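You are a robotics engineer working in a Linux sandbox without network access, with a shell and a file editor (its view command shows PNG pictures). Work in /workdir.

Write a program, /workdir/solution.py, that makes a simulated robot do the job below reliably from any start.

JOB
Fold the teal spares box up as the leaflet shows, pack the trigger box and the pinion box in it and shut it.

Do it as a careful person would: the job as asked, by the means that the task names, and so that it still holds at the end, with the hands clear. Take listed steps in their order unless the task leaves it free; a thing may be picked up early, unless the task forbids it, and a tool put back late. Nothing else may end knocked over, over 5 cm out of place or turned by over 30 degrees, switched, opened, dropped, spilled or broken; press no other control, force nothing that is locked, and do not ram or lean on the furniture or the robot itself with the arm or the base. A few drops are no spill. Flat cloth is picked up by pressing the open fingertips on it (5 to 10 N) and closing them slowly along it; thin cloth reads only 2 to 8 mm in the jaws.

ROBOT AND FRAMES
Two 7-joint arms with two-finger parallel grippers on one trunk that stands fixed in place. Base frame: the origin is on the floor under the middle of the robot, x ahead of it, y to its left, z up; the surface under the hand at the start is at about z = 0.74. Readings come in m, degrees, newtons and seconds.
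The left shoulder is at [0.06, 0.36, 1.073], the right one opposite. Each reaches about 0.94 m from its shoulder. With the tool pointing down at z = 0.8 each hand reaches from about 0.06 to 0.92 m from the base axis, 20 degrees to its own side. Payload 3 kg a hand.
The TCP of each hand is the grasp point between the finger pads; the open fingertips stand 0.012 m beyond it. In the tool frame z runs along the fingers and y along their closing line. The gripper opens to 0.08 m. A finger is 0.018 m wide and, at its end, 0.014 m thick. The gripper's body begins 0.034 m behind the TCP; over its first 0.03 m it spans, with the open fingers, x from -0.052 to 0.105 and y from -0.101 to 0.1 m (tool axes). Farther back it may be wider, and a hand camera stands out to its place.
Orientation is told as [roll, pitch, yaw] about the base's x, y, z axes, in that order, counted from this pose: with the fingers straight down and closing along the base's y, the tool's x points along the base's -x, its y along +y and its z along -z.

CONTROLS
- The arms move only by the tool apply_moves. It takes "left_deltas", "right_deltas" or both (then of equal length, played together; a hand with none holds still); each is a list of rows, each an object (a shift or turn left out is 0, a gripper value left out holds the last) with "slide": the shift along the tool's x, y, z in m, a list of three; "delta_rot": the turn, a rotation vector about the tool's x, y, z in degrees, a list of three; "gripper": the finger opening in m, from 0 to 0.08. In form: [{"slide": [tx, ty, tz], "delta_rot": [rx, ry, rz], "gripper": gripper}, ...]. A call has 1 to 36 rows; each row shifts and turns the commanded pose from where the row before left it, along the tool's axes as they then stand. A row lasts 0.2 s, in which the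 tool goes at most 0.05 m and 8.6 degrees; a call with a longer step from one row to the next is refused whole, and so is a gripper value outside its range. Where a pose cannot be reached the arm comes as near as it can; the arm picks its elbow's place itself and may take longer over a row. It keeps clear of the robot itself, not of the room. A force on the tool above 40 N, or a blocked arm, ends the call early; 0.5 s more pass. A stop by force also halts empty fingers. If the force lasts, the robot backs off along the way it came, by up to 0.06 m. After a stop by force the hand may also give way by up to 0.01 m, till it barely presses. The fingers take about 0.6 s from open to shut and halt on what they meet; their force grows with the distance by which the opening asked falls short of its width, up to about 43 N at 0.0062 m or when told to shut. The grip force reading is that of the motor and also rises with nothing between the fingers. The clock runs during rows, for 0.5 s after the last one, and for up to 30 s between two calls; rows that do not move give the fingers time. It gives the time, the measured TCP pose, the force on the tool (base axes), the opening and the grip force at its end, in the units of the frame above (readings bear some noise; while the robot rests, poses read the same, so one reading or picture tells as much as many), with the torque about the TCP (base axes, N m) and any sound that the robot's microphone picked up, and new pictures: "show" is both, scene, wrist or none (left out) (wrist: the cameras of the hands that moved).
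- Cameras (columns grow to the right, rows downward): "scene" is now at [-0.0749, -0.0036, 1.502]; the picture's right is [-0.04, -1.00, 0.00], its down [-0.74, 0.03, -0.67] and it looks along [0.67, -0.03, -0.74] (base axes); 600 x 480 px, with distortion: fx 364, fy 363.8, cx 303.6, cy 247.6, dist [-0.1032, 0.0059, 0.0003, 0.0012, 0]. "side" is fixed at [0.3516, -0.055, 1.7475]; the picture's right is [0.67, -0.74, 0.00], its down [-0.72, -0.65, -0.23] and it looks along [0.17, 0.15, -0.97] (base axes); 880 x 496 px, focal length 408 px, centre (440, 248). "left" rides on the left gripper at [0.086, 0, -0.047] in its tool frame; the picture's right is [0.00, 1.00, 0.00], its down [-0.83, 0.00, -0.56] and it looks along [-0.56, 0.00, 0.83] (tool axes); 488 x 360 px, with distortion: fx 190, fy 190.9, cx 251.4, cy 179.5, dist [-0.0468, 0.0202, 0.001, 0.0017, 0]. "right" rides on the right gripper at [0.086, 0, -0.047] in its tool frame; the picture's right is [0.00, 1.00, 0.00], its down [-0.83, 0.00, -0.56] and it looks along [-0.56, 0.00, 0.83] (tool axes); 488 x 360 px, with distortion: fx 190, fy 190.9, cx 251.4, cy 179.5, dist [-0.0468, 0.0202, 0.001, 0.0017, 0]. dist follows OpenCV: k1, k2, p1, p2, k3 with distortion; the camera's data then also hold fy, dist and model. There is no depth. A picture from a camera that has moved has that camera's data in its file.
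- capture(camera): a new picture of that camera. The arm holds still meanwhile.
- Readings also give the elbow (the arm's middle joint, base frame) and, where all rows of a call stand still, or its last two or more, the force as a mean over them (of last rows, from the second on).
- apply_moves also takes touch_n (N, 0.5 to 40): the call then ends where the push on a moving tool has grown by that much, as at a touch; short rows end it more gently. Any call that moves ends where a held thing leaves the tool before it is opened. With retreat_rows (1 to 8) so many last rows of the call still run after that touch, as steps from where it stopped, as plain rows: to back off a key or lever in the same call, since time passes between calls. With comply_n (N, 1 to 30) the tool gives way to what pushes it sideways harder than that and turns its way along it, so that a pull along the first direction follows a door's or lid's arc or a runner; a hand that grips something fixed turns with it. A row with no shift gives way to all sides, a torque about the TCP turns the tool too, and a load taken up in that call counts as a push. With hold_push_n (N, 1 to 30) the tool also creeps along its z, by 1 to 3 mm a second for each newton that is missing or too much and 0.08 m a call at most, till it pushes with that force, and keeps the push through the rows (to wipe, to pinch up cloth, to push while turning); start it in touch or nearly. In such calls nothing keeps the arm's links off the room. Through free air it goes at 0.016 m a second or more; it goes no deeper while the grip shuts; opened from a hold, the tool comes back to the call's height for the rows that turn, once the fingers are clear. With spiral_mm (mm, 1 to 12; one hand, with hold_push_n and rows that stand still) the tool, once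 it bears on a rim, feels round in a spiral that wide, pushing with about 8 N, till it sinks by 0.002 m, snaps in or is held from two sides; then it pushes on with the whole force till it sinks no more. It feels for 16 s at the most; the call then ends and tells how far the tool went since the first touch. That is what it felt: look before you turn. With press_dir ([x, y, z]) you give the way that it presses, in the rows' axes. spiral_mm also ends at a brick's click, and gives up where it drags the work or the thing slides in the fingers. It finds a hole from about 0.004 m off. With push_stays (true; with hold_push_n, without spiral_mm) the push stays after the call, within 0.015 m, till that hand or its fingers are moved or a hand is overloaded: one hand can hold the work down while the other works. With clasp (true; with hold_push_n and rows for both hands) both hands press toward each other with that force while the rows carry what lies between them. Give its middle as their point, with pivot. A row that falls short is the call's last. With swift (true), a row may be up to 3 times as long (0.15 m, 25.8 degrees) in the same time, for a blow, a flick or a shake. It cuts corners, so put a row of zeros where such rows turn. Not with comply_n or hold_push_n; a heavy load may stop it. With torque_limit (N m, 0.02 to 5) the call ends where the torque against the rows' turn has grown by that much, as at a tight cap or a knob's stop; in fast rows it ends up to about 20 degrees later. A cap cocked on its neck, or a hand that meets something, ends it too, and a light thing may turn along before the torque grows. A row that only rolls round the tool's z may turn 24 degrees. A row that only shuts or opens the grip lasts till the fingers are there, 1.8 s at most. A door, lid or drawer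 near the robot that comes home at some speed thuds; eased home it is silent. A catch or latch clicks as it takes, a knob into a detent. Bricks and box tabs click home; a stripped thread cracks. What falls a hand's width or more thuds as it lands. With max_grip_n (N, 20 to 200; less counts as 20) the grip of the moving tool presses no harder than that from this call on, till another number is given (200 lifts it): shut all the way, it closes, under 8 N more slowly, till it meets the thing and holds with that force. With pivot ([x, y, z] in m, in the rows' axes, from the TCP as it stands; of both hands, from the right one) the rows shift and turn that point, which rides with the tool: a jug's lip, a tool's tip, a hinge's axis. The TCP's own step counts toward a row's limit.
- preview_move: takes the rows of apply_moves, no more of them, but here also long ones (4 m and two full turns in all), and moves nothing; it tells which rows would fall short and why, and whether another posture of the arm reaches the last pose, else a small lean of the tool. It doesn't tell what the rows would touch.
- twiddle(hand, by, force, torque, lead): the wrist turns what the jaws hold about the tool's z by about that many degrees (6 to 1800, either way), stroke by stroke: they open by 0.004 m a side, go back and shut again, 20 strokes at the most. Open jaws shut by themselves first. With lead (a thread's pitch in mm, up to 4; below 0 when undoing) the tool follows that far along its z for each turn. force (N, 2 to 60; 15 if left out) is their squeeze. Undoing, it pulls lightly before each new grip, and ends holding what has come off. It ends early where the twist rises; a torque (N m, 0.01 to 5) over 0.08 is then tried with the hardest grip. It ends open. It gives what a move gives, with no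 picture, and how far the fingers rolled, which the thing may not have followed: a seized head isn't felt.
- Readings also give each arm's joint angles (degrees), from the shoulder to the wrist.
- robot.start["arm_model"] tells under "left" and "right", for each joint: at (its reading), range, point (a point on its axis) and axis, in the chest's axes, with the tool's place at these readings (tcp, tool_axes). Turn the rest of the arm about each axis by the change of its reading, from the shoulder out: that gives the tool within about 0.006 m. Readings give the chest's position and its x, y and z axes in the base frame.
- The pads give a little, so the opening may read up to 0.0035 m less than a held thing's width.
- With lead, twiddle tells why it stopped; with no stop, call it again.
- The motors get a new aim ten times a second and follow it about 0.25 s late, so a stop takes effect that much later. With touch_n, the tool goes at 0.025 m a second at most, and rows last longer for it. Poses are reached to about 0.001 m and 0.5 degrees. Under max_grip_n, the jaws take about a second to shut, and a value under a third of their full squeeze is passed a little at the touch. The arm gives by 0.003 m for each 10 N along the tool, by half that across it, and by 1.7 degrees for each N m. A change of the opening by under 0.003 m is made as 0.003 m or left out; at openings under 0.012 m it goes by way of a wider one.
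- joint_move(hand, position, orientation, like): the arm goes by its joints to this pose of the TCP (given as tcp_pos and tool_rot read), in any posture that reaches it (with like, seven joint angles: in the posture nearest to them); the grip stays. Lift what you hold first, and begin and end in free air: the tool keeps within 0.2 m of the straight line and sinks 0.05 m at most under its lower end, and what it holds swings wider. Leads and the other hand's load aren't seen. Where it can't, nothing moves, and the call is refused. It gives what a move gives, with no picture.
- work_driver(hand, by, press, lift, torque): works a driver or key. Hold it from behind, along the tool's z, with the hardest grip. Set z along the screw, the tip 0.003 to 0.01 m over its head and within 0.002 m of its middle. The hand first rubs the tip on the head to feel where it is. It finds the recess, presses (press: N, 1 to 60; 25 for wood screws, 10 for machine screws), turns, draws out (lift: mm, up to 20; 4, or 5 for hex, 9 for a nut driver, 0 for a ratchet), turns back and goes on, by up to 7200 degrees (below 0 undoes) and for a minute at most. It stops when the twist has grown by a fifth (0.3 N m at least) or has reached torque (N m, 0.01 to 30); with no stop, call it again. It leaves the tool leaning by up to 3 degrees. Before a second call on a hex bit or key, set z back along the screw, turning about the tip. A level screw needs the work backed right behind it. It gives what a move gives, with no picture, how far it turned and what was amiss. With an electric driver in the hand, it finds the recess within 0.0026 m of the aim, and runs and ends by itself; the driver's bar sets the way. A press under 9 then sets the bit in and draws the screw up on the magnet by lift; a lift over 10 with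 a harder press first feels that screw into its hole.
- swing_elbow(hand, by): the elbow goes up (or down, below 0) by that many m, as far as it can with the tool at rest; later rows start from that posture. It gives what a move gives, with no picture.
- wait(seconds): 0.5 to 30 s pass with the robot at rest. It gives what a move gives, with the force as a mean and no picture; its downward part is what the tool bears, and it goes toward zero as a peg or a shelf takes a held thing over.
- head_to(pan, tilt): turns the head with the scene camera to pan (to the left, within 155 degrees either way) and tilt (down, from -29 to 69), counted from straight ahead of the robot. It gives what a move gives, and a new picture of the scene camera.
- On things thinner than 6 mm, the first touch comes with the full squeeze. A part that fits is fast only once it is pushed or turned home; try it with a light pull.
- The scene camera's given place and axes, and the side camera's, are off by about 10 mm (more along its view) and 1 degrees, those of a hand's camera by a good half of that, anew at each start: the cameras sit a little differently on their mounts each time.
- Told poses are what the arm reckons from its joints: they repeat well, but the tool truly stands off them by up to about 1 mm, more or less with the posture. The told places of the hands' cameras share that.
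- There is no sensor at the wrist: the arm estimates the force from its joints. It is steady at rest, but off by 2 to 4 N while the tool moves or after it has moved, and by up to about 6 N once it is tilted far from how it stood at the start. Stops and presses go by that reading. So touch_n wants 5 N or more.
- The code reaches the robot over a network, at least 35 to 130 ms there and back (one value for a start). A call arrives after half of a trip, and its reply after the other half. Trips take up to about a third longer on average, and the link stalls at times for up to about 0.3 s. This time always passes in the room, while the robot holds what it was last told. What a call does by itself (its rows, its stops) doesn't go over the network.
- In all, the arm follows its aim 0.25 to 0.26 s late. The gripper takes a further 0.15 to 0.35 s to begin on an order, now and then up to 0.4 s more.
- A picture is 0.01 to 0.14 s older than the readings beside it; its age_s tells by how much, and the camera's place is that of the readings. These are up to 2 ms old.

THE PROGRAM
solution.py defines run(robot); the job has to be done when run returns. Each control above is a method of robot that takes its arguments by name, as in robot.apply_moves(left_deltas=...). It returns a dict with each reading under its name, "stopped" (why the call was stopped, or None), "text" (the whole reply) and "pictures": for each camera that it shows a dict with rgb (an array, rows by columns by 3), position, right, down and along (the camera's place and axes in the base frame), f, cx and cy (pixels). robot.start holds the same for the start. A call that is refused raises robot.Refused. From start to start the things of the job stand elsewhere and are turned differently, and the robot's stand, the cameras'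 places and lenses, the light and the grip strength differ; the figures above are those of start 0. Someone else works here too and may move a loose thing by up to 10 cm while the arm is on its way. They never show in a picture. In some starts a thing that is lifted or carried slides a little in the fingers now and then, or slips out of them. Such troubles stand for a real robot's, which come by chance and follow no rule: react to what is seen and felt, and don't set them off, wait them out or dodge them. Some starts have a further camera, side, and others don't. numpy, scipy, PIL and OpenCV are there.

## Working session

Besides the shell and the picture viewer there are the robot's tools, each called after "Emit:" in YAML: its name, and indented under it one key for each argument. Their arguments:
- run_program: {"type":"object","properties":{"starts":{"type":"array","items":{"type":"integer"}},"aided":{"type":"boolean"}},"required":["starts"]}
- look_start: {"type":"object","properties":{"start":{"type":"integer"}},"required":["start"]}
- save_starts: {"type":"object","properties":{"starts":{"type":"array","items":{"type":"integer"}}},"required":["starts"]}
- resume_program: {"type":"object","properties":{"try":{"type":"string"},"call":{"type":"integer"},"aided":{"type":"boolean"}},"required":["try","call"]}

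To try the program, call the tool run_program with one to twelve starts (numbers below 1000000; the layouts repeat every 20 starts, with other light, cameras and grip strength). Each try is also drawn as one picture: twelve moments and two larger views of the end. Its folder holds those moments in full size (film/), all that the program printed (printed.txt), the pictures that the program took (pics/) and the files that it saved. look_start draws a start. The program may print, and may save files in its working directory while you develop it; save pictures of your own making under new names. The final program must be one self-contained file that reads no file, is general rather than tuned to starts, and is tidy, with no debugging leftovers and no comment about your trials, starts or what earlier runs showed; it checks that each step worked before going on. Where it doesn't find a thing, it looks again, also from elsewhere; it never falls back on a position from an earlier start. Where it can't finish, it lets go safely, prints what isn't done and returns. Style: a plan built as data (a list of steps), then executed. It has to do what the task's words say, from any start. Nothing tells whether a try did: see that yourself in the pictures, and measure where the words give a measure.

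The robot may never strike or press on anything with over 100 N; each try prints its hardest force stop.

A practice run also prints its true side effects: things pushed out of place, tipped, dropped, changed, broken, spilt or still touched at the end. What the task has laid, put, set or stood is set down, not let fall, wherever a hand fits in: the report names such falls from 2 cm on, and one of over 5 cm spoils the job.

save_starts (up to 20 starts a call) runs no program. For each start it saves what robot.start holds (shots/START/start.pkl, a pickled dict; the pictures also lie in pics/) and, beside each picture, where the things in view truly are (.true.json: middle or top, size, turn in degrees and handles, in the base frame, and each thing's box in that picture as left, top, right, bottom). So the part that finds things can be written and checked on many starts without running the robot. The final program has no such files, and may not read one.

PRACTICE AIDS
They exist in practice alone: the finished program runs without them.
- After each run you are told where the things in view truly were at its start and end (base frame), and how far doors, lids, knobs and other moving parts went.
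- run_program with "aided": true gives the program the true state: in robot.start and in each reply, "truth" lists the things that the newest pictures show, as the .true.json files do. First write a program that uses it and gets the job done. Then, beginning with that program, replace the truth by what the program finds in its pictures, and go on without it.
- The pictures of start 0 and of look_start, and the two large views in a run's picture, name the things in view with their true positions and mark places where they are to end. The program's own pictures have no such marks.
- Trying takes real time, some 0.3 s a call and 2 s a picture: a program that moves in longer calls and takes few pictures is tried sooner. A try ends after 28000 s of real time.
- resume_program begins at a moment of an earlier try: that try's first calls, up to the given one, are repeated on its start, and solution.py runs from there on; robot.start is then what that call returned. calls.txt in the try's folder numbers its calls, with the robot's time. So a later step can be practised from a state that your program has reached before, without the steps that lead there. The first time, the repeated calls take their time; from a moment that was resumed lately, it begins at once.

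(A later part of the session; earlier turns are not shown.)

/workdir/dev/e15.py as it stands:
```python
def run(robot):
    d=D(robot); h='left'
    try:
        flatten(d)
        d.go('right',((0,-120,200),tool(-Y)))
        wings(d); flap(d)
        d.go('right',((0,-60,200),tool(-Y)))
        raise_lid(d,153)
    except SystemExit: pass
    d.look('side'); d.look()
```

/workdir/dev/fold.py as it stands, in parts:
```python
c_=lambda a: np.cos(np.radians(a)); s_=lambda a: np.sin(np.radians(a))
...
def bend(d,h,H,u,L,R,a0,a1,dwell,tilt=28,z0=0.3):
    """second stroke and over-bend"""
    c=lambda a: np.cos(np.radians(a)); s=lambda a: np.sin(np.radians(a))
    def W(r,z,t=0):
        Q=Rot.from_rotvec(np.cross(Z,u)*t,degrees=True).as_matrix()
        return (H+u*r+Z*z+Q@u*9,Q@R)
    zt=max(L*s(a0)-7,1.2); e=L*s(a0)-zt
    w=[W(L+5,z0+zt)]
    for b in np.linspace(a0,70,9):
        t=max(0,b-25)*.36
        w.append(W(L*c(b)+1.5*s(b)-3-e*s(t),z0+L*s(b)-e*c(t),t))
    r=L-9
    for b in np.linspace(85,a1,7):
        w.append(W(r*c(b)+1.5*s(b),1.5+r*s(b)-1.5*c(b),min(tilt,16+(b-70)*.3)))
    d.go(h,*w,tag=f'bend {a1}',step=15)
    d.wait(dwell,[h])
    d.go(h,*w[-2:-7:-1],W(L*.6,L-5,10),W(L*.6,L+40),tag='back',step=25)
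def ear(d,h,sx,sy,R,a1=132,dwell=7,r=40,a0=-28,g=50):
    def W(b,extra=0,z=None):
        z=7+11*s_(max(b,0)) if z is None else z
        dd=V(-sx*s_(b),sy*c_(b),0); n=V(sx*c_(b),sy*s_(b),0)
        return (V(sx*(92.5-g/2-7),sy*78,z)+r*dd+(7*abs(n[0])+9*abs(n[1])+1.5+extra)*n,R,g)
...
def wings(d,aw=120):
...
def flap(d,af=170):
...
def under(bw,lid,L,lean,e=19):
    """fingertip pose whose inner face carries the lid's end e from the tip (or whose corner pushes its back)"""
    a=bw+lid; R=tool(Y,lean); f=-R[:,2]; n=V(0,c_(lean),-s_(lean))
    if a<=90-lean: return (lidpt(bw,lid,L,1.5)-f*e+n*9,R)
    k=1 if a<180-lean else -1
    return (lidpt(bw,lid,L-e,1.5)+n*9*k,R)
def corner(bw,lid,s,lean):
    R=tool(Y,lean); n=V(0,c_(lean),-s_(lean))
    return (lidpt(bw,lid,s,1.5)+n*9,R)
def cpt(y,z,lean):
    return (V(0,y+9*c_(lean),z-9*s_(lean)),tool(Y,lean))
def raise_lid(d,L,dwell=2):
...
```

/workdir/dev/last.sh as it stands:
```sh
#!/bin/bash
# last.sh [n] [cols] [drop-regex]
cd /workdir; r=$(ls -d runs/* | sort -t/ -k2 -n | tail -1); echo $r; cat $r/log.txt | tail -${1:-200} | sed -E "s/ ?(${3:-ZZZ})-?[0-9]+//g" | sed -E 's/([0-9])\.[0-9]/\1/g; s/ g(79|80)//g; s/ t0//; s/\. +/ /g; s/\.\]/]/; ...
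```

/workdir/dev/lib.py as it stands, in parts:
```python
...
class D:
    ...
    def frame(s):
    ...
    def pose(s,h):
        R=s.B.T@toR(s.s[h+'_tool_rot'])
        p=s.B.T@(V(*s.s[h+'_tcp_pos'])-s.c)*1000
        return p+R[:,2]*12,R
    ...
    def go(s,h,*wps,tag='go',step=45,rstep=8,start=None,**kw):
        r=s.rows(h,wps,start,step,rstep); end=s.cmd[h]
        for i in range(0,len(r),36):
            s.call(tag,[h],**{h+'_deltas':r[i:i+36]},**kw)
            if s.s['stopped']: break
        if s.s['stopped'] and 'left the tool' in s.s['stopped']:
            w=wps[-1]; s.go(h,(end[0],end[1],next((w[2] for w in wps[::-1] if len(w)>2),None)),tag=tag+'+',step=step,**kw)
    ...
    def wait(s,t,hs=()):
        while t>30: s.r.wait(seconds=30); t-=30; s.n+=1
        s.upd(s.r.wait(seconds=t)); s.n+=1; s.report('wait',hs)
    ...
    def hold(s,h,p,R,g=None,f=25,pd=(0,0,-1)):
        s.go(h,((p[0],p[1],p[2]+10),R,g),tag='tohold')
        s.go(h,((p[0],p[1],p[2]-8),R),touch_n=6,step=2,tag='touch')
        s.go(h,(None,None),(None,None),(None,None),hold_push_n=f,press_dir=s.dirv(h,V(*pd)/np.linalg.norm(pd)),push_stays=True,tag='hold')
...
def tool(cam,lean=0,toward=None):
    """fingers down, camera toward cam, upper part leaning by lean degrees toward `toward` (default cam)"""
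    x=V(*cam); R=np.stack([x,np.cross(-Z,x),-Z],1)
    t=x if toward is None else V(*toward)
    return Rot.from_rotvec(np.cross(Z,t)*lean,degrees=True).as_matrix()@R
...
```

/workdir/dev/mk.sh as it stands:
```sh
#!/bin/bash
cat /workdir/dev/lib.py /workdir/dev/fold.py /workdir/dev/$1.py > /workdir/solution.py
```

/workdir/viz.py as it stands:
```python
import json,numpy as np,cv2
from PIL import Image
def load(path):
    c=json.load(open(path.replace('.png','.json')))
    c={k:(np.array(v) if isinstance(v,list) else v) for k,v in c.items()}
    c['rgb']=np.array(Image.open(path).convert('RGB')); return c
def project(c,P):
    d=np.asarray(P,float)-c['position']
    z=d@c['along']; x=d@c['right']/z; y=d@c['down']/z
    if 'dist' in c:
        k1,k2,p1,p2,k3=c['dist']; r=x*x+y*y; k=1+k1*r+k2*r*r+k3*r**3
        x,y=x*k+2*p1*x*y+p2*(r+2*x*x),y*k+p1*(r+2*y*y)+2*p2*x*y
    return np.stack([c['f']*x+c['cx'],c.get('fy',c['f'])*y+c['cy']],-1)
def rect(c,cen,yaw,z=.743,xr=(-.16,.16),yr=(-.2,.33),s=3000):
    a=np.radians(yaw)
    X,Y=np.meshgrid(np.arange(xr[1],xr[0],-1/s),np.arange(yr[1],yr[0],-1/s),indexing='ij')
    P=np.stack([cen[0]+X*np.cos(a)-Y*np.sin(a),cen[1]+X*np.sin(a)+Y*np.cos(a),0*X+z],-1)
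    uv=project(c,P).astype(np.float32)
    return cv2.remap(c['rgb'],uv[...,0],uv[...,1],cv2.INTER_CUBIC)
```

Emit:
resume_program:
  try: "052_start14"
  call: 248
  aided: true

```text
start 14: the program ran to its end; ended at 532 s after 17 calls; force stops 1, the hardest at 40 N; side effects: spares box front is still touched; picture: runs/054_start14/film.png
truly, at the start (base frame, m): teal spares box middle [0.518, 0.091, 0.741], turned 9.0 degrees; trigger box middle [0.633, -0.313, 0.754], turned -109.0 degrees; teal spares box inside top [0.518, 0.093, 0.743], turned 9.0 degrees; pinion box middle [0.617, -0.157, 0.756], turned -104.0 degrees; teal spares box back wall middle [0.502, 0.194, 0.741], turned to -0.0 degrees (shut 90.0, open 0.0); teal spares box left side middle [0.406, 0.073, 0.741], turned to 0.0 degrees (shut 90.0, open 0.0); teal spares box left back ear middle [0.389, 0.175, 0.741], turned to 0.0 degrees (shut 90.0, open 0.0); teal spares box right side middle [0.631, 0.109, 0.741], turned to 0.0 degrees (shut 90.0, open 0.0); teal spares box right back ear middle [0.614, 0.212, 0.741], turned to 0.0 degrees (shut 90.0, open 0.0); teal spares box lid middle [0.486, 0.292, 0.741], turned to 0.0 degrees (shut 90.0, open 0.0); teal spares box front wall middle [0.535, -0.012, 0.741], turned to -0.0 degrees (shut 90.0, open 0.0); teal spares box wall top middle [0.539, -0.037, 0.741], turned to -0.0 degrees (shut 90.0, open 0.0); teal spares box left lid wing middle [0.382, 0.278, 0.741], turned to 0.0 degrees (shut 90.0, open 0.0); teal spares box left front ear middle [0.423, -0.033, 0.741], turned to -0.0 degrees (shut 90.0, open 0.0); teal spares box right lid wing middle [0.588, 0.311, 0.741], turned to 0.0 degrees (shut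 90.0, open 0.0); teal spares box right front ear middle [0.648, 0.004, 0.741], turned to -0.0 degrees (shut 90.0, open 0.0)
truly, at the end (base frame, m): teal spares box middle [0.531, 0.067, 0.741], turned 9.0 degrees; trigger box middle [0.633, -0.313, 0.754], turned -109.0 degrees; teal spares box inside top [0.531, 0.068, 0.743], turned 9.0 degrees; pinion box middle [0.617, -0.157, 0.756], turned -104.0 degrees; teal spares box wall top middle [0.544, -0.011, 0.787], turned to 87.9 degrees (shut 90.0, open 0.0); teal spares box front wall middle [0.544, -0.014, 0.764], turned to 89.4 degrees (shut 90.0, open 0.0); teal spares box inner wall middle [0.543, -0.007, 0.765], turned to 91.1 degrees (shut 90.0, open 0.0); teal spares box left side middle [0.44, 0.052, 0.764], turned to 89.1 degrees (shut 90.0, open 0.0); teal spares box right side middle [0.621, 0.082, 0.764], turned to 89.1 degrees (shut 90.0, open 0.0); teal spares box lid flap middle [0.506, 0.215, 0.92], turned to 98.3 degrees (shut 90.0, open 0.0); teal spares box left back ear middle [0.452, 0.135, 0.764], turned to 85.8 degrees (shut 90.0, open 0.0); teal spares box right back ear middle [0.583, 0.157, 0.764], turned to 85.6 degrees (shut 90.0, open 0.0); teal spares box back wall middle [0.515, 0.163, 0.758], turned to 45.5 degrees (shut 90.0, open 0.0); teal spares box lid middle [0.508, 0.205, 0.845], turned to 23.4 degrees (shut 90.0, open 0.0); teal spares box left lid wing middle [0.414, 0.178, 0.853], turned to 53.5 degrees (shut 90.0, open 0.0); teal spares box right lid wing middle [0.606, 0.21, 0.853], turned to 50.8 degrees (shut 90.0, open 0.0)
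truly, parts that move: teal spares box back wall turns from 90 (shut) to 0 (open) degrees: -0 at the start, -0 to 90.6 on the way, 45.5 at the end; teal spares box left side turns from 90 (shut) to 0 (open) degrees: 0 at the start, 0 to 90.1 on the way, 89.1 at the end; teal spares box left back ear turns from 90 (shut) to 0 (open) degrees: 0 at the start, 0 to 91.5 on the way, 85.8 at the end; teal spares box right side turns from 90 (shut) to 0 (open) degrees: 0 at the start, 0 to 89.2 on the way, 89.1 at the end; teal spares box right back ear turns from 90 (shut) to 0 (open) degrees: 0 at the start, 0 to 90.9 on the way, 85.6 at the end; teal spares box lid turns from 90 (shut) to 0 (open) degrees: 0 at the start, 0 to 53.7 on the way, 23.4 at the end; teal spares box front wall turns from 90 (shut) to 0 (open) degrees: -0 at the start, -0 to 90.5 on the way, 89.4 at the end; teal spares box wall top turns from 90 (shut) to 0 (open) degrees: -0 at the start, -0 to 89.4 on the way, 87.9 at the end
```

```bash
cd /workdir && bash dev/last.sh 100 190 'LFE|RFE|WT|IW' | grep -v -E 'tohold|post|go2'
```

```text
runs/054_start14
[1] go: r (0 -79 110) F(-2 0 0) b[0 0 1] y10 LS90 RS89 LBE86 RBE85 FW89 BW42 LID22 LW66 RW63 FL98
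[3] touch: r (0 -80 49) F(-1 -1 2) b[0 0 1] y9 LS90 RS89 LBE86 RBE85 FW89 BW42 LID22 LW66 RW63 FL98 TOUCH
[4] hold: r (0 -80 48) F(-4 -2 18) b[0 0 1] y9 LS90 RS89 LBE86 RBE85 FW89 BW42 LID22 LW66 RW63 FL98
[5] ramp: l (-1 135 24) F(0 0 0) b[0 0 1] y10 LS90 RS89 LBE87 RBE86 FW90 BW54 LID31 LW66 RW63 FL98
[6] b75: l (0 101 31) F(-1 2 -0) b[0 0 2] y10 t1 LS90 RS89 LBE88 RBE88 FW90 BW71 LID32 LW66 RW63 FL98
[7] b92: l (-1 90 32) F(-1 3 0) b[0 0 2] y10 t1 LS90 RS89 LBE90 RBE90 FW90 BW90 LID29 LW66 RW63 FL98
[8] l14: l (-1 92 34) F(0 3 0) b[0 0 2] y10 t1 LS90 RS89 LBE90 RBE90 FW90 BW90 LID28 LW66 RW63 FL98
[9] l0: l (0 91 36) F(-1 5 1) b[0 0 3] y9 t1 LS90 RS89 LBE90 RBE90 FW90 BW90 LID42 LW66 RW63 FL98
[10] r30: l (1 91 31) F(-2 8 12) b[0 0 1] y9 LS90 RS89 LBE92 RBE91 FW90 BW91 LID44 LW65 RW63 FL98
[11] look side b[0 0 1] y9 LS90 RS89 LBE92 RBE91 FW90 BW91 LID44 LW64 RW63 FL98
[12] off: l (0 99 159) F(0 0 0) b[0 0 1] y9 LS90 RS89 LBE88 RBE87 FW90 BW61 LID36 LW63 RW62 FL98
[13] lid 45: l (0 45 102) F(-5 12 13) b[0 0 1] y9 LS89 RS89 LBE89 RBE89 FW90 BW81 LID52 LW60 RW60 FL98
[14] lid 55: l (2 42 101) F(0 0 0) b[2 -2 1] y9 LS89 RS89 LBE89 RBE89 FW89 BW82 LID54 LW53 RW51 FL98 STOP row 2 (left hand): the force on the tool passed its limit at 40 N (the readings are 
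[15] go: l (0 299 250) F(-1 -1 0) b[2 0 1] y9 LS89 RS89 LBE86 RBE86 FW89 BW46 LID24 LW54 RW51 FL98
[16] look side b[2 0 1] y9 LS89 RS89 LBE86 RBE86 FW89 BW46 LID23 LW54 RW51 FL98
[17] look scene b[2 0 1] y9 LS89 RS89 LBE86 RBE86 FW89 BW46 LID23 LW54 RW51 FL98
```

```bash
cd /workdir
python3 - <<'EOF'
s=open('dev/fold.py').read()
s=s.replace("d.go(h,*w[-2:-7:-1],W(L*.6,L-5,10),W(L*.6,L+40),tag='back',step=25)","d.go(h,*w[-2:-7:-1],W(L*.8,L-5,14),W(L+10,L+40,10),tag='back',step=25)")
open('dev/fold.py','w').write(s)
s=open('dev/e15.py').read().replace('wings(d);','wings(d,157);')
open('dev/e15.py','w').write(s)
EOF
bash dev/mk.sh e15
python3 - <<'EOF'
import sys; sys.path.insert(0,'/workdir')
from viz import *
import glob
T=[]
for s in (14,11):
    t=json.load(open(f'/workdir/shots/{s}/pics/000_scene.true.json'))['things'][0]
    for cam in ('left',):
        c=load(f'/workdir/shots/{s}/pics/000_{cam}.png')
        T.append(rect(c,t['centre'],t['yaw'],xr=(-.145,-.07),yr=(.07,.33),s=4000))
    c=load(f'/workdir/shots/{s}/pics/000_scene.png')
    T.append(rect(c,t['centre'],t['yaw'],xr=(-.145,-.07),yr=(.07,.33),s=4000))
Image.fromarray(np.vstack(T)).save('/workdir/pics/c.png')
EOF
```

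```text
(no output)
```

Emit:
resume_program:
  try: "051_start14"
  call: 157
  aided: true

```text
start 14: the program ran to its end; ended at 507 s after 91 calls; force stops 0; side effects: none; picture: runs/055_start14/film.png
truly, at the start (base frame, m): teal spares box middle [0.518, 0.091, 0.741], turned 9.0 degrees; trigger box middle [0.633, -0.313, 0.754], turned -109.0 degrees; teal spares box inside top [0.518, 0.093, 0.743], turned 9.0 degrees; pinion box middle [0.617, -0.157, 0.756], turned -104.0 degrees; teal spares box back wall middle [0.502, 0.194, 0.741], turned to -0.0 degrees (shut 90.0, open 0.0); teal spares box left side middle [0.406, 0.073, 0.741], turned to 0.0 degrees (shut 90.0, open 0.0); teal spares box left back ear middle [0.389, 0.175, 0.741], turned to 0.0 degrees (shut 90.0, open 0.0); teal spares box right side middle [0.631, 0.109, 0.741], turned to 0.0 degrees (shut 90.0, open 0.0); teal spares box right back ear middle [0.614, 0.212, 0.741], turned to 0.0 degrees (shut 90.0, open 0.0); teal spares box lid middle [0.486, 0.292, 0.741], turned to 0.0 degrees (shut 90.0, open 0.0); teal spares box front wall middle [0.535, -0.012, 0.741], turned to -0.0 degrees (shut 90.0, open 0.0); teal spares box wall top middle [0.539, -0.037, 0.741], turned to -0.0 degrees (shut 90.0, open 0.0); teal spares box left lid wing middle [0.382, 0.278, 0.741], turned to 0.0 degrees (shut 90.0, open 0.0); teal spares box left front ear middle [0.423, -0.033, 0.741], turned to -0.0 degrees (shut 90.0, open 0.0); teal spares box right lid wing middle [0.588, 0.311, 0.741], turned to 0.0 degrees (shut 90.0, open 0.0); teal spares box right front ear middle [0.648, 0.004, 0.741], turned to -0.0 degrees (shut 90.0, open 0.0)
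truly, at the end (base frame, m): teal spares box middle [0.527, 0.067, 0.741], turned 9.0 degrees; trigger box middle [0.633, -0.313, 0.754], turned -109.0 degrees; teal spares box inside top [0.526, 0.069, 0.743], turned 9.0 degrees; pinion box middle [0.617, -0.157, 0.756], turned -104.0 degrees; teal spares box wall top middle [0.539, -0.01, 0.787], turned to 89.2 degrees (shut 90.0, open 0.0); teal spares box front wall middle [0.54, -0.013, 0.764], turned to 89.3 degrees (shut 90.0, open 0.0); teal spares box inner wall middle [0.538, -0.006, 0.764], turned to 89.9 degrees (shut 90.0, open 0.0); teal spares box left side middle [0.436, 0.053, 0.764], turned to 90.1 degrees (shut 90.0, open 0.0); teal spares box right side middle [0.617, 0.082, 0.764], turned to 89.1 degrees (shut 90.0, open 0.0); teal spares box lid flap middle [0.501, 0.229, 0.916], turned to 97.1 degrees (shut 90.0, open 0.0); teal spares box left back ear middle [0.449, 0.136, 0.764], turned to 86.2 degrees (shut 90.0, open 0.0); teal spares box right back ear middle [0.58, 0.157, 0.764], turned to 85.1 degrees (shut 90.0, open 0.0); teal spares box back wall middle [0.511, 0.165, 0.757], turned to 42.0 degrees (shut 90.0, open 0.0); teal spares box lid middle [0.503, 0.214, 0.841], turned to 22.6 degrees (shut 90.0, open 0.0); teal spares box left lid wing middle [0.419, 0.186, 0.851], turned to 89.2 degrees (shut 90.0, open 0.0); teal spares box right lid wing middle [0.592, 0.213, 0.851], turned to 89.1 degrees (shut 90.0, open 0.0)
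truly, parts that move: teal spares box back wall turns from 90 (shut) to 0 (open) degrees: -0 at the start, -0.1 to 90.6 on the way, 42 at the end; teal spares box left side turns from 90 (shut) to 0 (open) degrees: 0 at the start, 0 to 90.3 on the way, 90.1 at the end; teal spares box left back ear turns from 90 (shut) to 0 (open) degrees: 0 at the start, 0 to 90.5 on the way, 86.2 at the end; teal spares box right side turns from 90 (shut) to 0 (open) degrees: 0 at the start, 0 to 89.2 on the way, 89.1 at the end; teal spares box right back ear turns from 90 (shut) to 0 (open) degrees: 0 at the start, 0 to 90.3 on the way, 85.1 at the end; teal spares box lid turns from 90 (shut) to 0 (open) degrees: 0 at the start, 0 to 51.7 on the way, 22.6 at the end; teal spares box front wall turns from 90 (shut) to 0 (open) degrees: -0 at the start, -0 to 89.6 on the way, 89.3 at the end; teal spares box wall top turns from 90 (shut) to 0 (open) degrees: -0 at the start, -0 to 89.5 on the way, 89.2 at the end
```

```bash
cd /workdir && bash dev/last.sh 100 170 'LS|RS|LFE|RFE|FW|WT|IW|LBE|RBE' | grep -E 'wait|back|b92|TXT|STOP|off'; tail -1 runs/055*/calls.txt; bash dev/mk.sh e16
```

```text
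[12] wait: l (-1 180 3) F(-3 2 14) b[1 0 1] y9
[29] back: l (136 217 20) F(-1 0 -0) g40 b[-3 2 5] y9 t2 BW2 RW15
[31] wait: l (69 217 11) F(-1 0 5) g40 b[-3 2 5] y9 t2 BW2 RW150
[32] back: l (143 217 74) F(-1 0 -1) g40 b[-3 2 5] y9 t2 BW2 RW89
[46] back: r (-136 192 21) F(-3 0 1) g19 b[1 0 6] y9 t3 BW3 LW12 RW89
[48] wait: r (-70 192 12) F(-1 3 2) g19 b[1 0 6] y9 t3 BW3 LW150 RW89
[49] back: r (-142 190 72) F(0 1 -0) g19 b[1 0 6] y9 t3 BW3 LW89 RW89
[63] back: l (0 329 21) F(-2 0 0) b[0 0 6] y9 t3 BW3 LW89 RW89 FL14
[65] wait: l (0 261 7) F(-1 3 8) b[0 0 6] y9 t3 BW3 LW89 RW89 FL172
[66] back: l (0 335 74) F(-1 0 0) b[0 0 6] y9 t3 BW3 LW89 RW89 FL103
[78] back: l (0 293 101) F(-2 1 -0) b[1 0 1] y9 BW13 LID19 LW89 RW89 FL96
[85] b92: l (0 91 36) F(-1 6 0) b[2 1 1] y9 BW91 LID13 LW89 RW89 FL97
[86] wait: l (0 91 36) F(-1 6 1) b[2 1 1] y9 BW91 LID13 LW89 RW89 FL97
[87] back: l (2 328 270) F(-2 0 -0) b[2 1 1] y9 BW42 LID23 LW89 RW89 FL97
[89] off: r (-1 -90 97) F(-2 0 1) b[2 0 1] y9 BW42 LID23 LW89 RW89 FL97
248 506.6 s capture
```

Emit:
resume_program:
  try: "055_start14"
  call: 248
  aided: true

```text
start 14: the program ran to its end; ended at 560 s after 25 calls; force stops 0; side effects: none; picture: runs/056_start14/film.png
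truly, at the start (base frame, m): teal spares box middle [0.518, 0.091, 0.741], turned 9.0 degrees; trigger box middle [0.633, -0.313, 0.754], turned -109.0 degrees; teal spares box inside top [0.518, 0.093, 0.743], turned 9.0 degrees; pinion box middle [0.617, -0.157, 0.756], turned -104.0 degrees; teal spares box back wall middle [0.502, 0.194, 0.741], turned to -0.0 degrees (shut 90.0, open 0.0); teal spares box left side middle [0.406, 0.073, 0.741], turned to 0.0 degrees (shut 90.0, open 0.0); teal spares box left back ear middle [0.389, 0.175, 0.741], turned to 0.0 degrees (shut 90.0, open 0.0); teal spares box right side middle [0.631, 0.109, 0.741], turned to 0.0 degrees (shut 90.0, open 0.0); teal spares box right back ear middle [0.614, 0.212, 0.741], turned to 0.0 degrees (shut 90.0, open 0.0); teal spares box lid middle [0.486, 0.292, 0.741], turned to 0.0 degrees (shut 90.0, open 0.0); teal spares box front wall middle [0.535, -0.012, 0.741], turned to -0.0 degrees (shut 90.0, open 0.0); teal spares box wall top middle [0.539, -0.037, 0.741], turned to -0.0 degrees (shut 90.0, open 0.0); teal spares box left lid wing middle [0.382, 0.278, 0.741], turned to 0.0 degrees (shut 90.0, open 0.0); teal spares box left front ear middle [0.423, -0.033, 0.741], turned to -0.0 degrees (shut 90.0, open 0.0); teal spares box right lid wing middle [0.588, 0.311, 0.741], turned to 0.0 degrees (shut 90.0, open 0.0); teal spares box right front ear middle [0.648, 0.004, 0.741], turned to -0.0 degrees (shut 90.0, open 0.0)
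truly, at the end (base frame, m): teal spares box middle [0.529, 0.054, 0.741], turned 9.0 degrees; trigger box middle [0.633, -0.313, 0.754], turned -109.0 degrees; teal spares box inside top [0.529, 0.056, 0.743], turned 9.0 degrees; pinion box middle [0.617, -0.157, 0.756], turned -104.0 degrees; teal spares box wall top middle [0.541, -0.023, 0.787], turned to 88.9 degrees (shut 90.0, open 0.0); teal spares box front wall middle [0.542, -0.026, 0.764], turned to 89.3 degrees (shut 90.0, open 0.0); teal spares box inner wall middle [0.541, -0.019, 0.765], turned to 90.2 degrees (shut 90.0, open 0.0); teal spares box lid flap middle [0.522, 0.104, 0.917], turned to 97.3 degrees (shut 90.0, open 0.0); teal spares box lid middle [0.516, 0.141, 0.851], turned to 54.1 degrees (shut 90.0, open 0.0); teal spares box left side middle [0.439, 0.04, 0.764], turned to 90.1 degrees (shut 90.0, open 0.0); teal spares box right side middle [0.62, 0.069, 0.764], turned to 89.4 degrees (shut 90.0, open 0.0); teal spares box left lid wing middle [0.432, 0.111, 0.849], turned to 89.1 degrees (shut 90.0, open 0.0); teal spares box right lid wing middle [0.605, 0.138, 0.849], turned to 89.0 degrees (shut 90.0, open 0.0); teal spares box back wall middle [0.515, 0.149, 0.759], turned to 52.1 degrees (shut 90.0, open 0.0); teal spares box left back ear middle [0.452, 0.123, 0.764], turned to 87.1 degrees (shut 90.0, open 0.0); teal spares box right back ear middle [0.583, 0.143, 0.764], turned to 86.5 degrees (shut 90.0, open 0.0)
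truly, parts that move: teal spares box back wall turns from 90 (shut) to 0 (open) degrees: -0 at the start, -0.1 to 90.6 on the way, 52.1 at the end; teal spares box left side turns from 90 (shut) to 0 (open) degrees: 0 at the start, 0 to 90.3 on the way, 90.1 at the end; teal spares box left back ear turns from 90 (shut) to 0 (open) degrees: 0 at the start, 0 to 90.5 on the way, 87.1 at the end; teal spares box right side turns from 90 (shut) to 0 (open) degrees: 0 at the start, 0 to 89.4 on the way, 89.4 at the end; teal spares box right back ear turns from 90 (shut) to 0 (open) degrees: 0 at the start, 0 to 90.3 on the way, 86.5 at the end; teal spares box lid turns from 90 (shut) to 0 (open) degrees: 0 at the start, 0 to 92 on the way, 54.1 at the end; teal spares box front wall turns from 90 (shut) to 0 (open) degrees: -0 at the start, -0 to 90.5 on the way, 89.3 at the end; teal spares box wall top turns from 90 (shut) to 0 (open) degrees: -0 at the start, -0 to 89.5 on the way, 88.9 at the end
```

```bash
cd /workdir && bash dev/last.sh 100 190 'LFE|RFE|WT|IW' | grep -v -E 'tohold|post|go2'
```

```text
runs/056_start14
[1] go: r (0 -79 109) F(-1 -1 0) b[0 0 1] y9 LS90 RS89 LBE86 RBE85 FW89 BW42 LID23 LW89 RW89 FL97
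[3] touch: r (0 -80 49) F(0 0 0) b[0 0 1] y9 LS90 RS89 LBE86 RBE85 FW89 BW42 LID23 LW89 RW89 FL97 TOUCH
[4] hold: r (0 -80 48) F(-1 -2 19) b[0 1 1] y9 LS90 RS89 LBE86 RBE85 FW89 BW42 LID23 LW89 RW89 FL97
[5] ramp: l (-1 134 24) F(-2 0 0) b[0 1 1] y9 LS90 RS89 LBE87 RBE86 FW90 BW54 LID32 LW89 RW89 FL97
[6] b75: l (-1 101 31) F(-2 1 0) b[0 1 3] y9 t1 LS90 RS89 LBE88 RBE88 FW90 BW71 LID32 LW89 RW89 FL97
[7] b92: l (-1 90 32) F(-2 2 -0) b[0 1 4] y9 t1 LS90 RS89 LBE90 RBE90 FW90 BW90 LID29 LW89 RW89 FL97
[8] l14: l (-1 91 34) F(-2 4 0) b[0 1 2] y9 t1 LS90 RS89 LBE90 RBE90 FW90 BW90 LID28 LW89 RW89 FL97
[9] l0: l (-1 91 36) F(-2 4 0) b[0 1 2] y9 LS90 RS89 LBE90 RBE90 FW90 BW90 LID42 LW89 RW89 FL97
[10] r30: l (-1 92 26) F(-3 2 2) b[0 1 1] y9 LS90 RS89 LBE90 RBE90 FW90 BW90 LID48 LW89 RW89 FL97
[11] look side b[0 1 1] y9 LS90 RS89 LBE90 RBE90 FW90 BW90 LID49 LW89 RW89 FL97
[12] off: l (-1 101 160) F(-1 0 0) b[0 1 1] y9 LS90 RS89 LBE88 RBE87 FW90 BW61 LID36 LW89 RW89 FL97
[13] lid 45: l (-1 43 98) F(-2 0 0) b[0 1 1] y9 LS90 RS89 LBE89 RBE89 FW90 BW83 LID54 LW89 RW89 FL97
[14] lid 55: l (-1 35 89) F(-2 0 1) b[0 1 1] y9 LS90 RS89 LBE89 RBE89 FW90 BW84 LID62 LW89 RW89 FL97
[15] lid 65: l (0 27 77) F(-2 1 1) b[0 1 1] y9 LS90 RS89 LBE89 RBE89 FW90 BW86 LID70 LW89 RW89 FL97
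[16] lid 72: l (0 24 69) F(0 0 2) b[0 1 1] y9 LS90 RS89 LBE89 RBE89 FW90 BW87 LID75 LW89 RW89 FL97
[17] off: r (0 -199 193) F(-1 1 -0) b[0 1 1] y9 LS90 RS89 LBE90 RBE89 FW89 BW88 LID74 LW89 RW89 FL97
[18] lid 82: l (0 21 58) F(-2 -1 2) b[0 1 1] y9 LS90 RS89 LBE90 RBE90 FW89 BW89 LID83 LW89 RW89 FL97
[19] press: l (0 19 45) F(-2 2 8) b[0 1 1] y9 LS90 RS89 LBE90 RBE90 FW89 BW91 LID92 LW89 RW89 FL97
[20] wait: l (0 18 45) F(-1 1 8) b[0 0 1] y9 LS90 RS89 LBE90 RBE90 FW89 BW91 LID92 LW89 RW89 FL97
3, -45, 57, -43]
right_elbow: [0591, -06, 1122]
chest position: [-0, 0001, 1731]
chest axes: [[1, 0, 0001], [0, 1, 0], [-0001, 0, 1]]
head pan, tilt: [-4, 50]
[21] up: l (0 18 146) F(-1 1 -0) b[0 -14 1] y9 LS90 RS89 LBE88 RBE88 FW89 BW68 LID60 LW89 RW89 FL97
[22] wait: l (0 18 146) F(-1 0 -0) b[0 -14 1] y9 LS90 RS89 LBE88 RBE88 FW89 BW67 LID60 LW89 RW89 FL97
[23] go: l (0 299 251) F(-2 0 0) b[0 -14 1] y9 LS90 RS89 LBE87 RBE86 FW89 BW52 LID54 LW89 RW89 FL97
[24] look side b[0 -14 1] y9 LS90 RS89 LBE87 RBE86 FW89 BW52 LID54 LW89 RW89 FL97
[25] look scene b[0 -14 1] y9 LS90 RS89 LBE87 RBE86 FW89 BW52 LID54 LW89 RW89 FL97
```

View /workdir/pics/c.png

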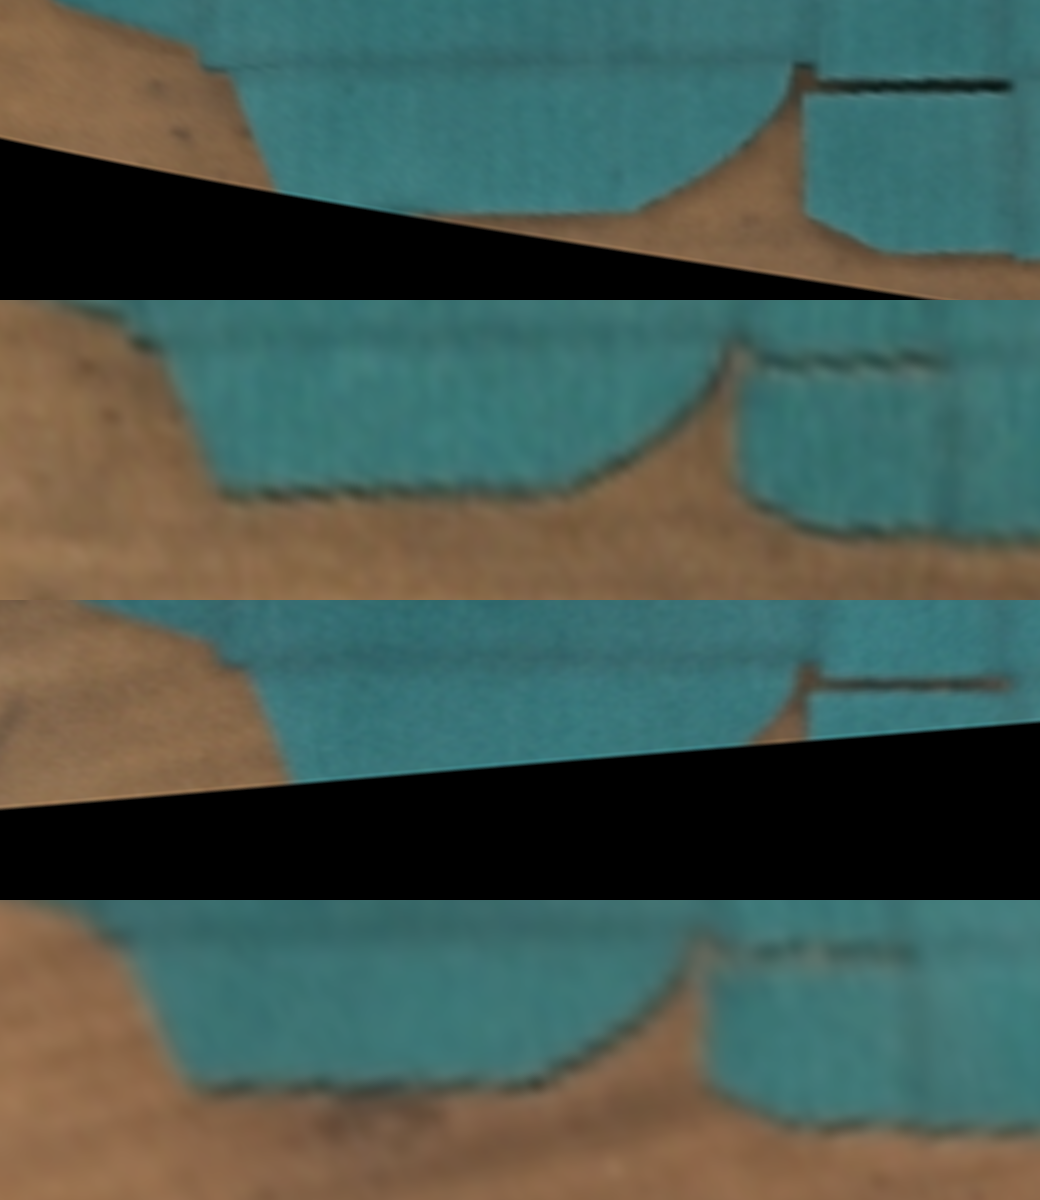

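```bash
cd /workdir
python3 - <<'EOF'
s=open('dev/fold.py').read()
s+='''
def reraise(d,L=153):
    h='left'
    d.go('right',((0,-35,90),tool(-Y),80))
    d.hold('right',(0,-35,3),tool(-Y),f=25); d.frame()
    R=tool(Y,25)
    d.go(h,((0,127+L+45,90),R,80),((0,127+L+40,7),R),((0,127+L-2,7),R),tag='under')
    d.go(h,*[under(b,l,L,t) for b,l,t in ((6,12,25),(12,17,32),(18,20,45))],corner(24,24,L-21,55),tag='ramp',step=20)
    d.go(h,corner(30,32,L-29,55),corner(35,40,L-39,55),corner(40,45,L-54,52),corner(45,42,60,45),tag='ramp',step=20)
    B=lambda b,t,r=35,lo=0: cpt(81.5+r*c_(b)+1.5*s_(b),1.5+r*s_(b)-lo,t)
    d.go(h,cpt(132,60,34),cpt(132,20,26),B(40,26),tag='down',step=15)
    d.go(h,B(60,28),B(75,28),B(92,28),tag='b92',step=10)
    d.wait(6,[h])
    d.go(h,B(70,28),B(50,28),((0,300,45),None),((0,330,200),tool(Y)),((0,330,270),tool(Y)),tag='back')
    d.cmd['right']=d.pose('right')
    d.go('right',((0,-35,62),None),((0,-90,110),tool(-Y,20)),tag='off')
'''
open('dev/fold.py','w').write(s)
s=open('dev/e15.py').read().replace('wings(d,157); flap(d)','wings(d,162); flap(d,116)').replace('raise_lid(d,153)','reraise(d)')
open('dev/e15.py','w').write(s)
EOF
bash dev/mk.sh e15
```

```text
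(no output)
```

Emit:
resume_program:
  try: "051_start14"
  call: 157
  aided: true

```text
start 14: the program ran to its end; ended at 500 s after 83 calls; force stops 0; side effects: none; picture: runs/057_start14/film.png
truly, at the start (base frame, m): teal spares box middle [0.518, 0.091, 0.741], turned 9.0 degrees; trigger box middle [0.633, -0.313, 0.754], turned -109.0 degrees; teal spares box inside top [0.518, 0.093, 0.743], turned 9.0 degrees; pinion box middle [0.617, -0.157, 0.756], turned -104.0 degrees; teal spares box back wall middle [0.502, 0.194, 0.741], turned to -0.0 degrees (shut 90.0, open 0.0); teal spares box left side middle [0.406, 0.073, 0.741], turned to 0.0 degrees (shut 90.0, open 0.0); teal spares box left back ear middle [0.389, 0.175, 0.741], turned to 0.0 degrees (shut 90.0, open 0.0); teal spares box right side middle [0.631, 0.109, 0.741], turned to 0.0 degrees (shut 90.0, open 0.0); teal spares box right back ear middle [0.614, 0.212, 0.741], turned to 0.0 degrees (shut 90.0, open 0.0); teal spares box lid middle [0.486, 0.292, 0.741], turned to 0.0 degrees (shut 90.0, open 0.0); teal spares box front wall middle [0.535, -0.012, 0.741], turned to -0.0 degrees (shut 90.0, open 0.0); teal spares box wall top middle [0.539, -0.037, 0.741], turned to -0.0 degrees (shut 90.0, open 0.0); teal spares box left lid wing middle [0.382, 0.278, 0.741], turned to 0.0 degrees (shut 90.0, open 0.0); teal spares box left front ear middle [0.423, -0.033, 0.741], turned to -0.0 degrees (shut 90.0, open 0.0); teal spares box right lid wing middle [0.588, 0.311, 0.741], turned to 0.0 degrees (shut 90.0, open 0.0); teal spares box right front ear middle [0.648, 0.004, 0.741], turned to -0.0 degrees (shut 90.0, open 0.0)
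truly, at the end (base frame, m): teal spares box middle [0.528, 0.067, 0.741], turned 10.0 degrees; trigger box middle [0.633, -0.313, 0.754], turned -109.0 degrees; teal spares box inside top [0.528, 0.069, 0.743], turned 10.0 degrees; pinion box middle [0.617, -0.157, 0.756], turned -104.0 degrees; teal spares box wall top middle [0.541, -0.01, 0.787], turned to 89.3 degrees (shut 90.0, open 0.0); teal spares box front wall middle [0.542, -0.013, 0.764], turned to 89.3 degrees (shut 90.0, open 0.0); teal spares box inner wall middle [0.541, -0.006, 0.764], turned to 89.8 degrees (shut 90.0, open 0.0); teal spares box left side middle [0.438, 0.052, 0.764], turned to 90.2 degrees (shut 90.0, open 0.0); teal spares box right side middle [0.619, 0.083, 0.764], turned to 89.1 degrees (shut 90.0, open 0.0); teal spares box lid flap middle [0.502, 0.225, 0.928], turned to 65.4 degrees (shut 90.0, open 0.0); teal spares box left back ear middle [0.45, 0.135, 0.764], turned to 86.5 degrees (shut 90.0, open 0.0); teal spares box right back ear middle [0.581, 0.158, 0.764], turned to 85.4 degrees (shut 90.0, open 0.0); teal spares box back wall middle [0.512, 0.164, 0.757], turned to 44.6 degrees (shut 90.0, open 0.0); teal spares box lid middle [0.505, 0.209, 0.844], turned to 22.8 degrees (shut 90.0, open 0.0); teal spares box left lid wing middle [0.421, 0.18, 0.853], turned to 89.9 degrees (shut 90.0, open 0.0); teal spares box right lid wing middle [0.593, 0.208, 0.853], turned to 89.9 degrees (shut 90.0, open 0.0)
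truly, parts that move: teal spares box back wall turns from 90 (shut) to 0 (open) degrees: -0 at the start, -0.1 to 90.3 on the way, 44.6 at the end; teal spares box left side turns from 90 (shut) to 0 (open) degrees: 0 at the start, 0 to 90.3 on the way, 90.2 at the end; teal spares box left back ear turns from 90 (shut) to 0 (open) degrees: 0 at the start, 0 to 89.8 on the way, 86.5 at the end; teal spares box right side turns from 90 (shut) to 0 (open) degrees: 0 at the start, 0 to 89.2 on the way, 89.1 at the end; teal spares box right back ear turns from 90 (shut) to 0 (open) degrees: 0 at the start, 0 to 89.8 on the way, 85.4 at the end; teal spares box lid turns from 90 (shut) to 0 (open) degrees: 0 at the start, 0 to 50.9 on the way, 22.8 at the end; teal spares box front wall turns from 90 (shut) to 0 (open) degrees: -0 at the start, -0 to 89.9 on the way, 89.3 at the end; teal spares box wall top turns from 90 (shut) to 0 (open) degrees: -0 at the start, -0 to 89.5 on the way, 89.3 at the end
```

```bash
cd /workdir && bash dev/last.sh 100 170 'LS|RS|LFE|RFE|FW|WT|IW|LBE|RBE' | grep -E 'wait|back|b92|TXT|STOP|off|ramp|under|down'; tail -1 runs/057*/calls.txt
```

```text
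[8] down: l (0 180 14) F(-1 0 1) b[1 0 1] y9 LID10
[12] wait: l (0 180 3) F(-6 3 15) b[1 0 1] y9
[29] back: l (136 217 22) F(-2 0 0) g40 b[-1 2 5] y10 t2 BW2 RW14
[31] wait: l (69 217 11) F(0 1 9) g39 b[-1 2 5] y10 t2 BW2 RW152
[32] back: l (142 217 75) F(-2 -1 0) g40 b[-1 2 5] y10 t2 BW2 RW90
[46] back: r (-136 191 21) F(-2 -1 1) g19 b[2 0 5] y10 t2 BW2 LW11 RW90
[48] wait: r (-68 192 11) F(-2 2 8) g19 b[1 0 5] y10 t2 BW2 LW152 RW90
[49] back: r (-142 191 74) F(-1 0 -0) g19 b[1 0 5] y10 t2 BW2 LW90 RW90
[63] back: l (0 330 20) F(-2 0 0) b[0 -1 6] y10 t3 BW3 LW90 RW90 FL14
[65] wait: l (0 278 23) F(-1 4 1) b[0 -1 6] y10 t3 BW3 LW90 RW90 FL112
[66] back: l (0 335 74) F(-2 0 0) b[0 -1 6] y10 t3 BW3 LW90 RW90 FL66
[74] under: l (0 278 7) F(-2 0 -0) b[1 0 1] y10 BW4 LID7 LW90 RW90 FL67
[75] ramp: l (0 218 111) F(-2 0 -0) b[1 0 1] y10 BW23 LID25 LW90 RW90 FL66
[76] ramp: l (0 125 88) F(-1 0 0) b[1 0 1] y10 BW39 LID50 LW90 RW90 FL66
[77] down: l (0 117 22) F(-2 1 0) b[1 0 1] y10 BW53 LID51 LW90 RW90 FL66
[78] b92: l (1 91 33) F(-2 4 -1) b[1 0 1] y10 BW90 LID13 LW90 RW90 FL66
[79] wait: l (1 91 34) F(-1 4 -1) b[1 0 1] y10 BW90 LID13 LW90 RW90 FL65
[80] back: l (0 327 269) F(-1 0 0) b[2 1 1] y10 BW45 LID23 LW90 RW90 FL65
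[81] off: r (0 -89 97) F(-1 0 1) b[1 0 1] y10 BW45 LID23 LW90 RW90 FL65
240 499.9 s capture
```

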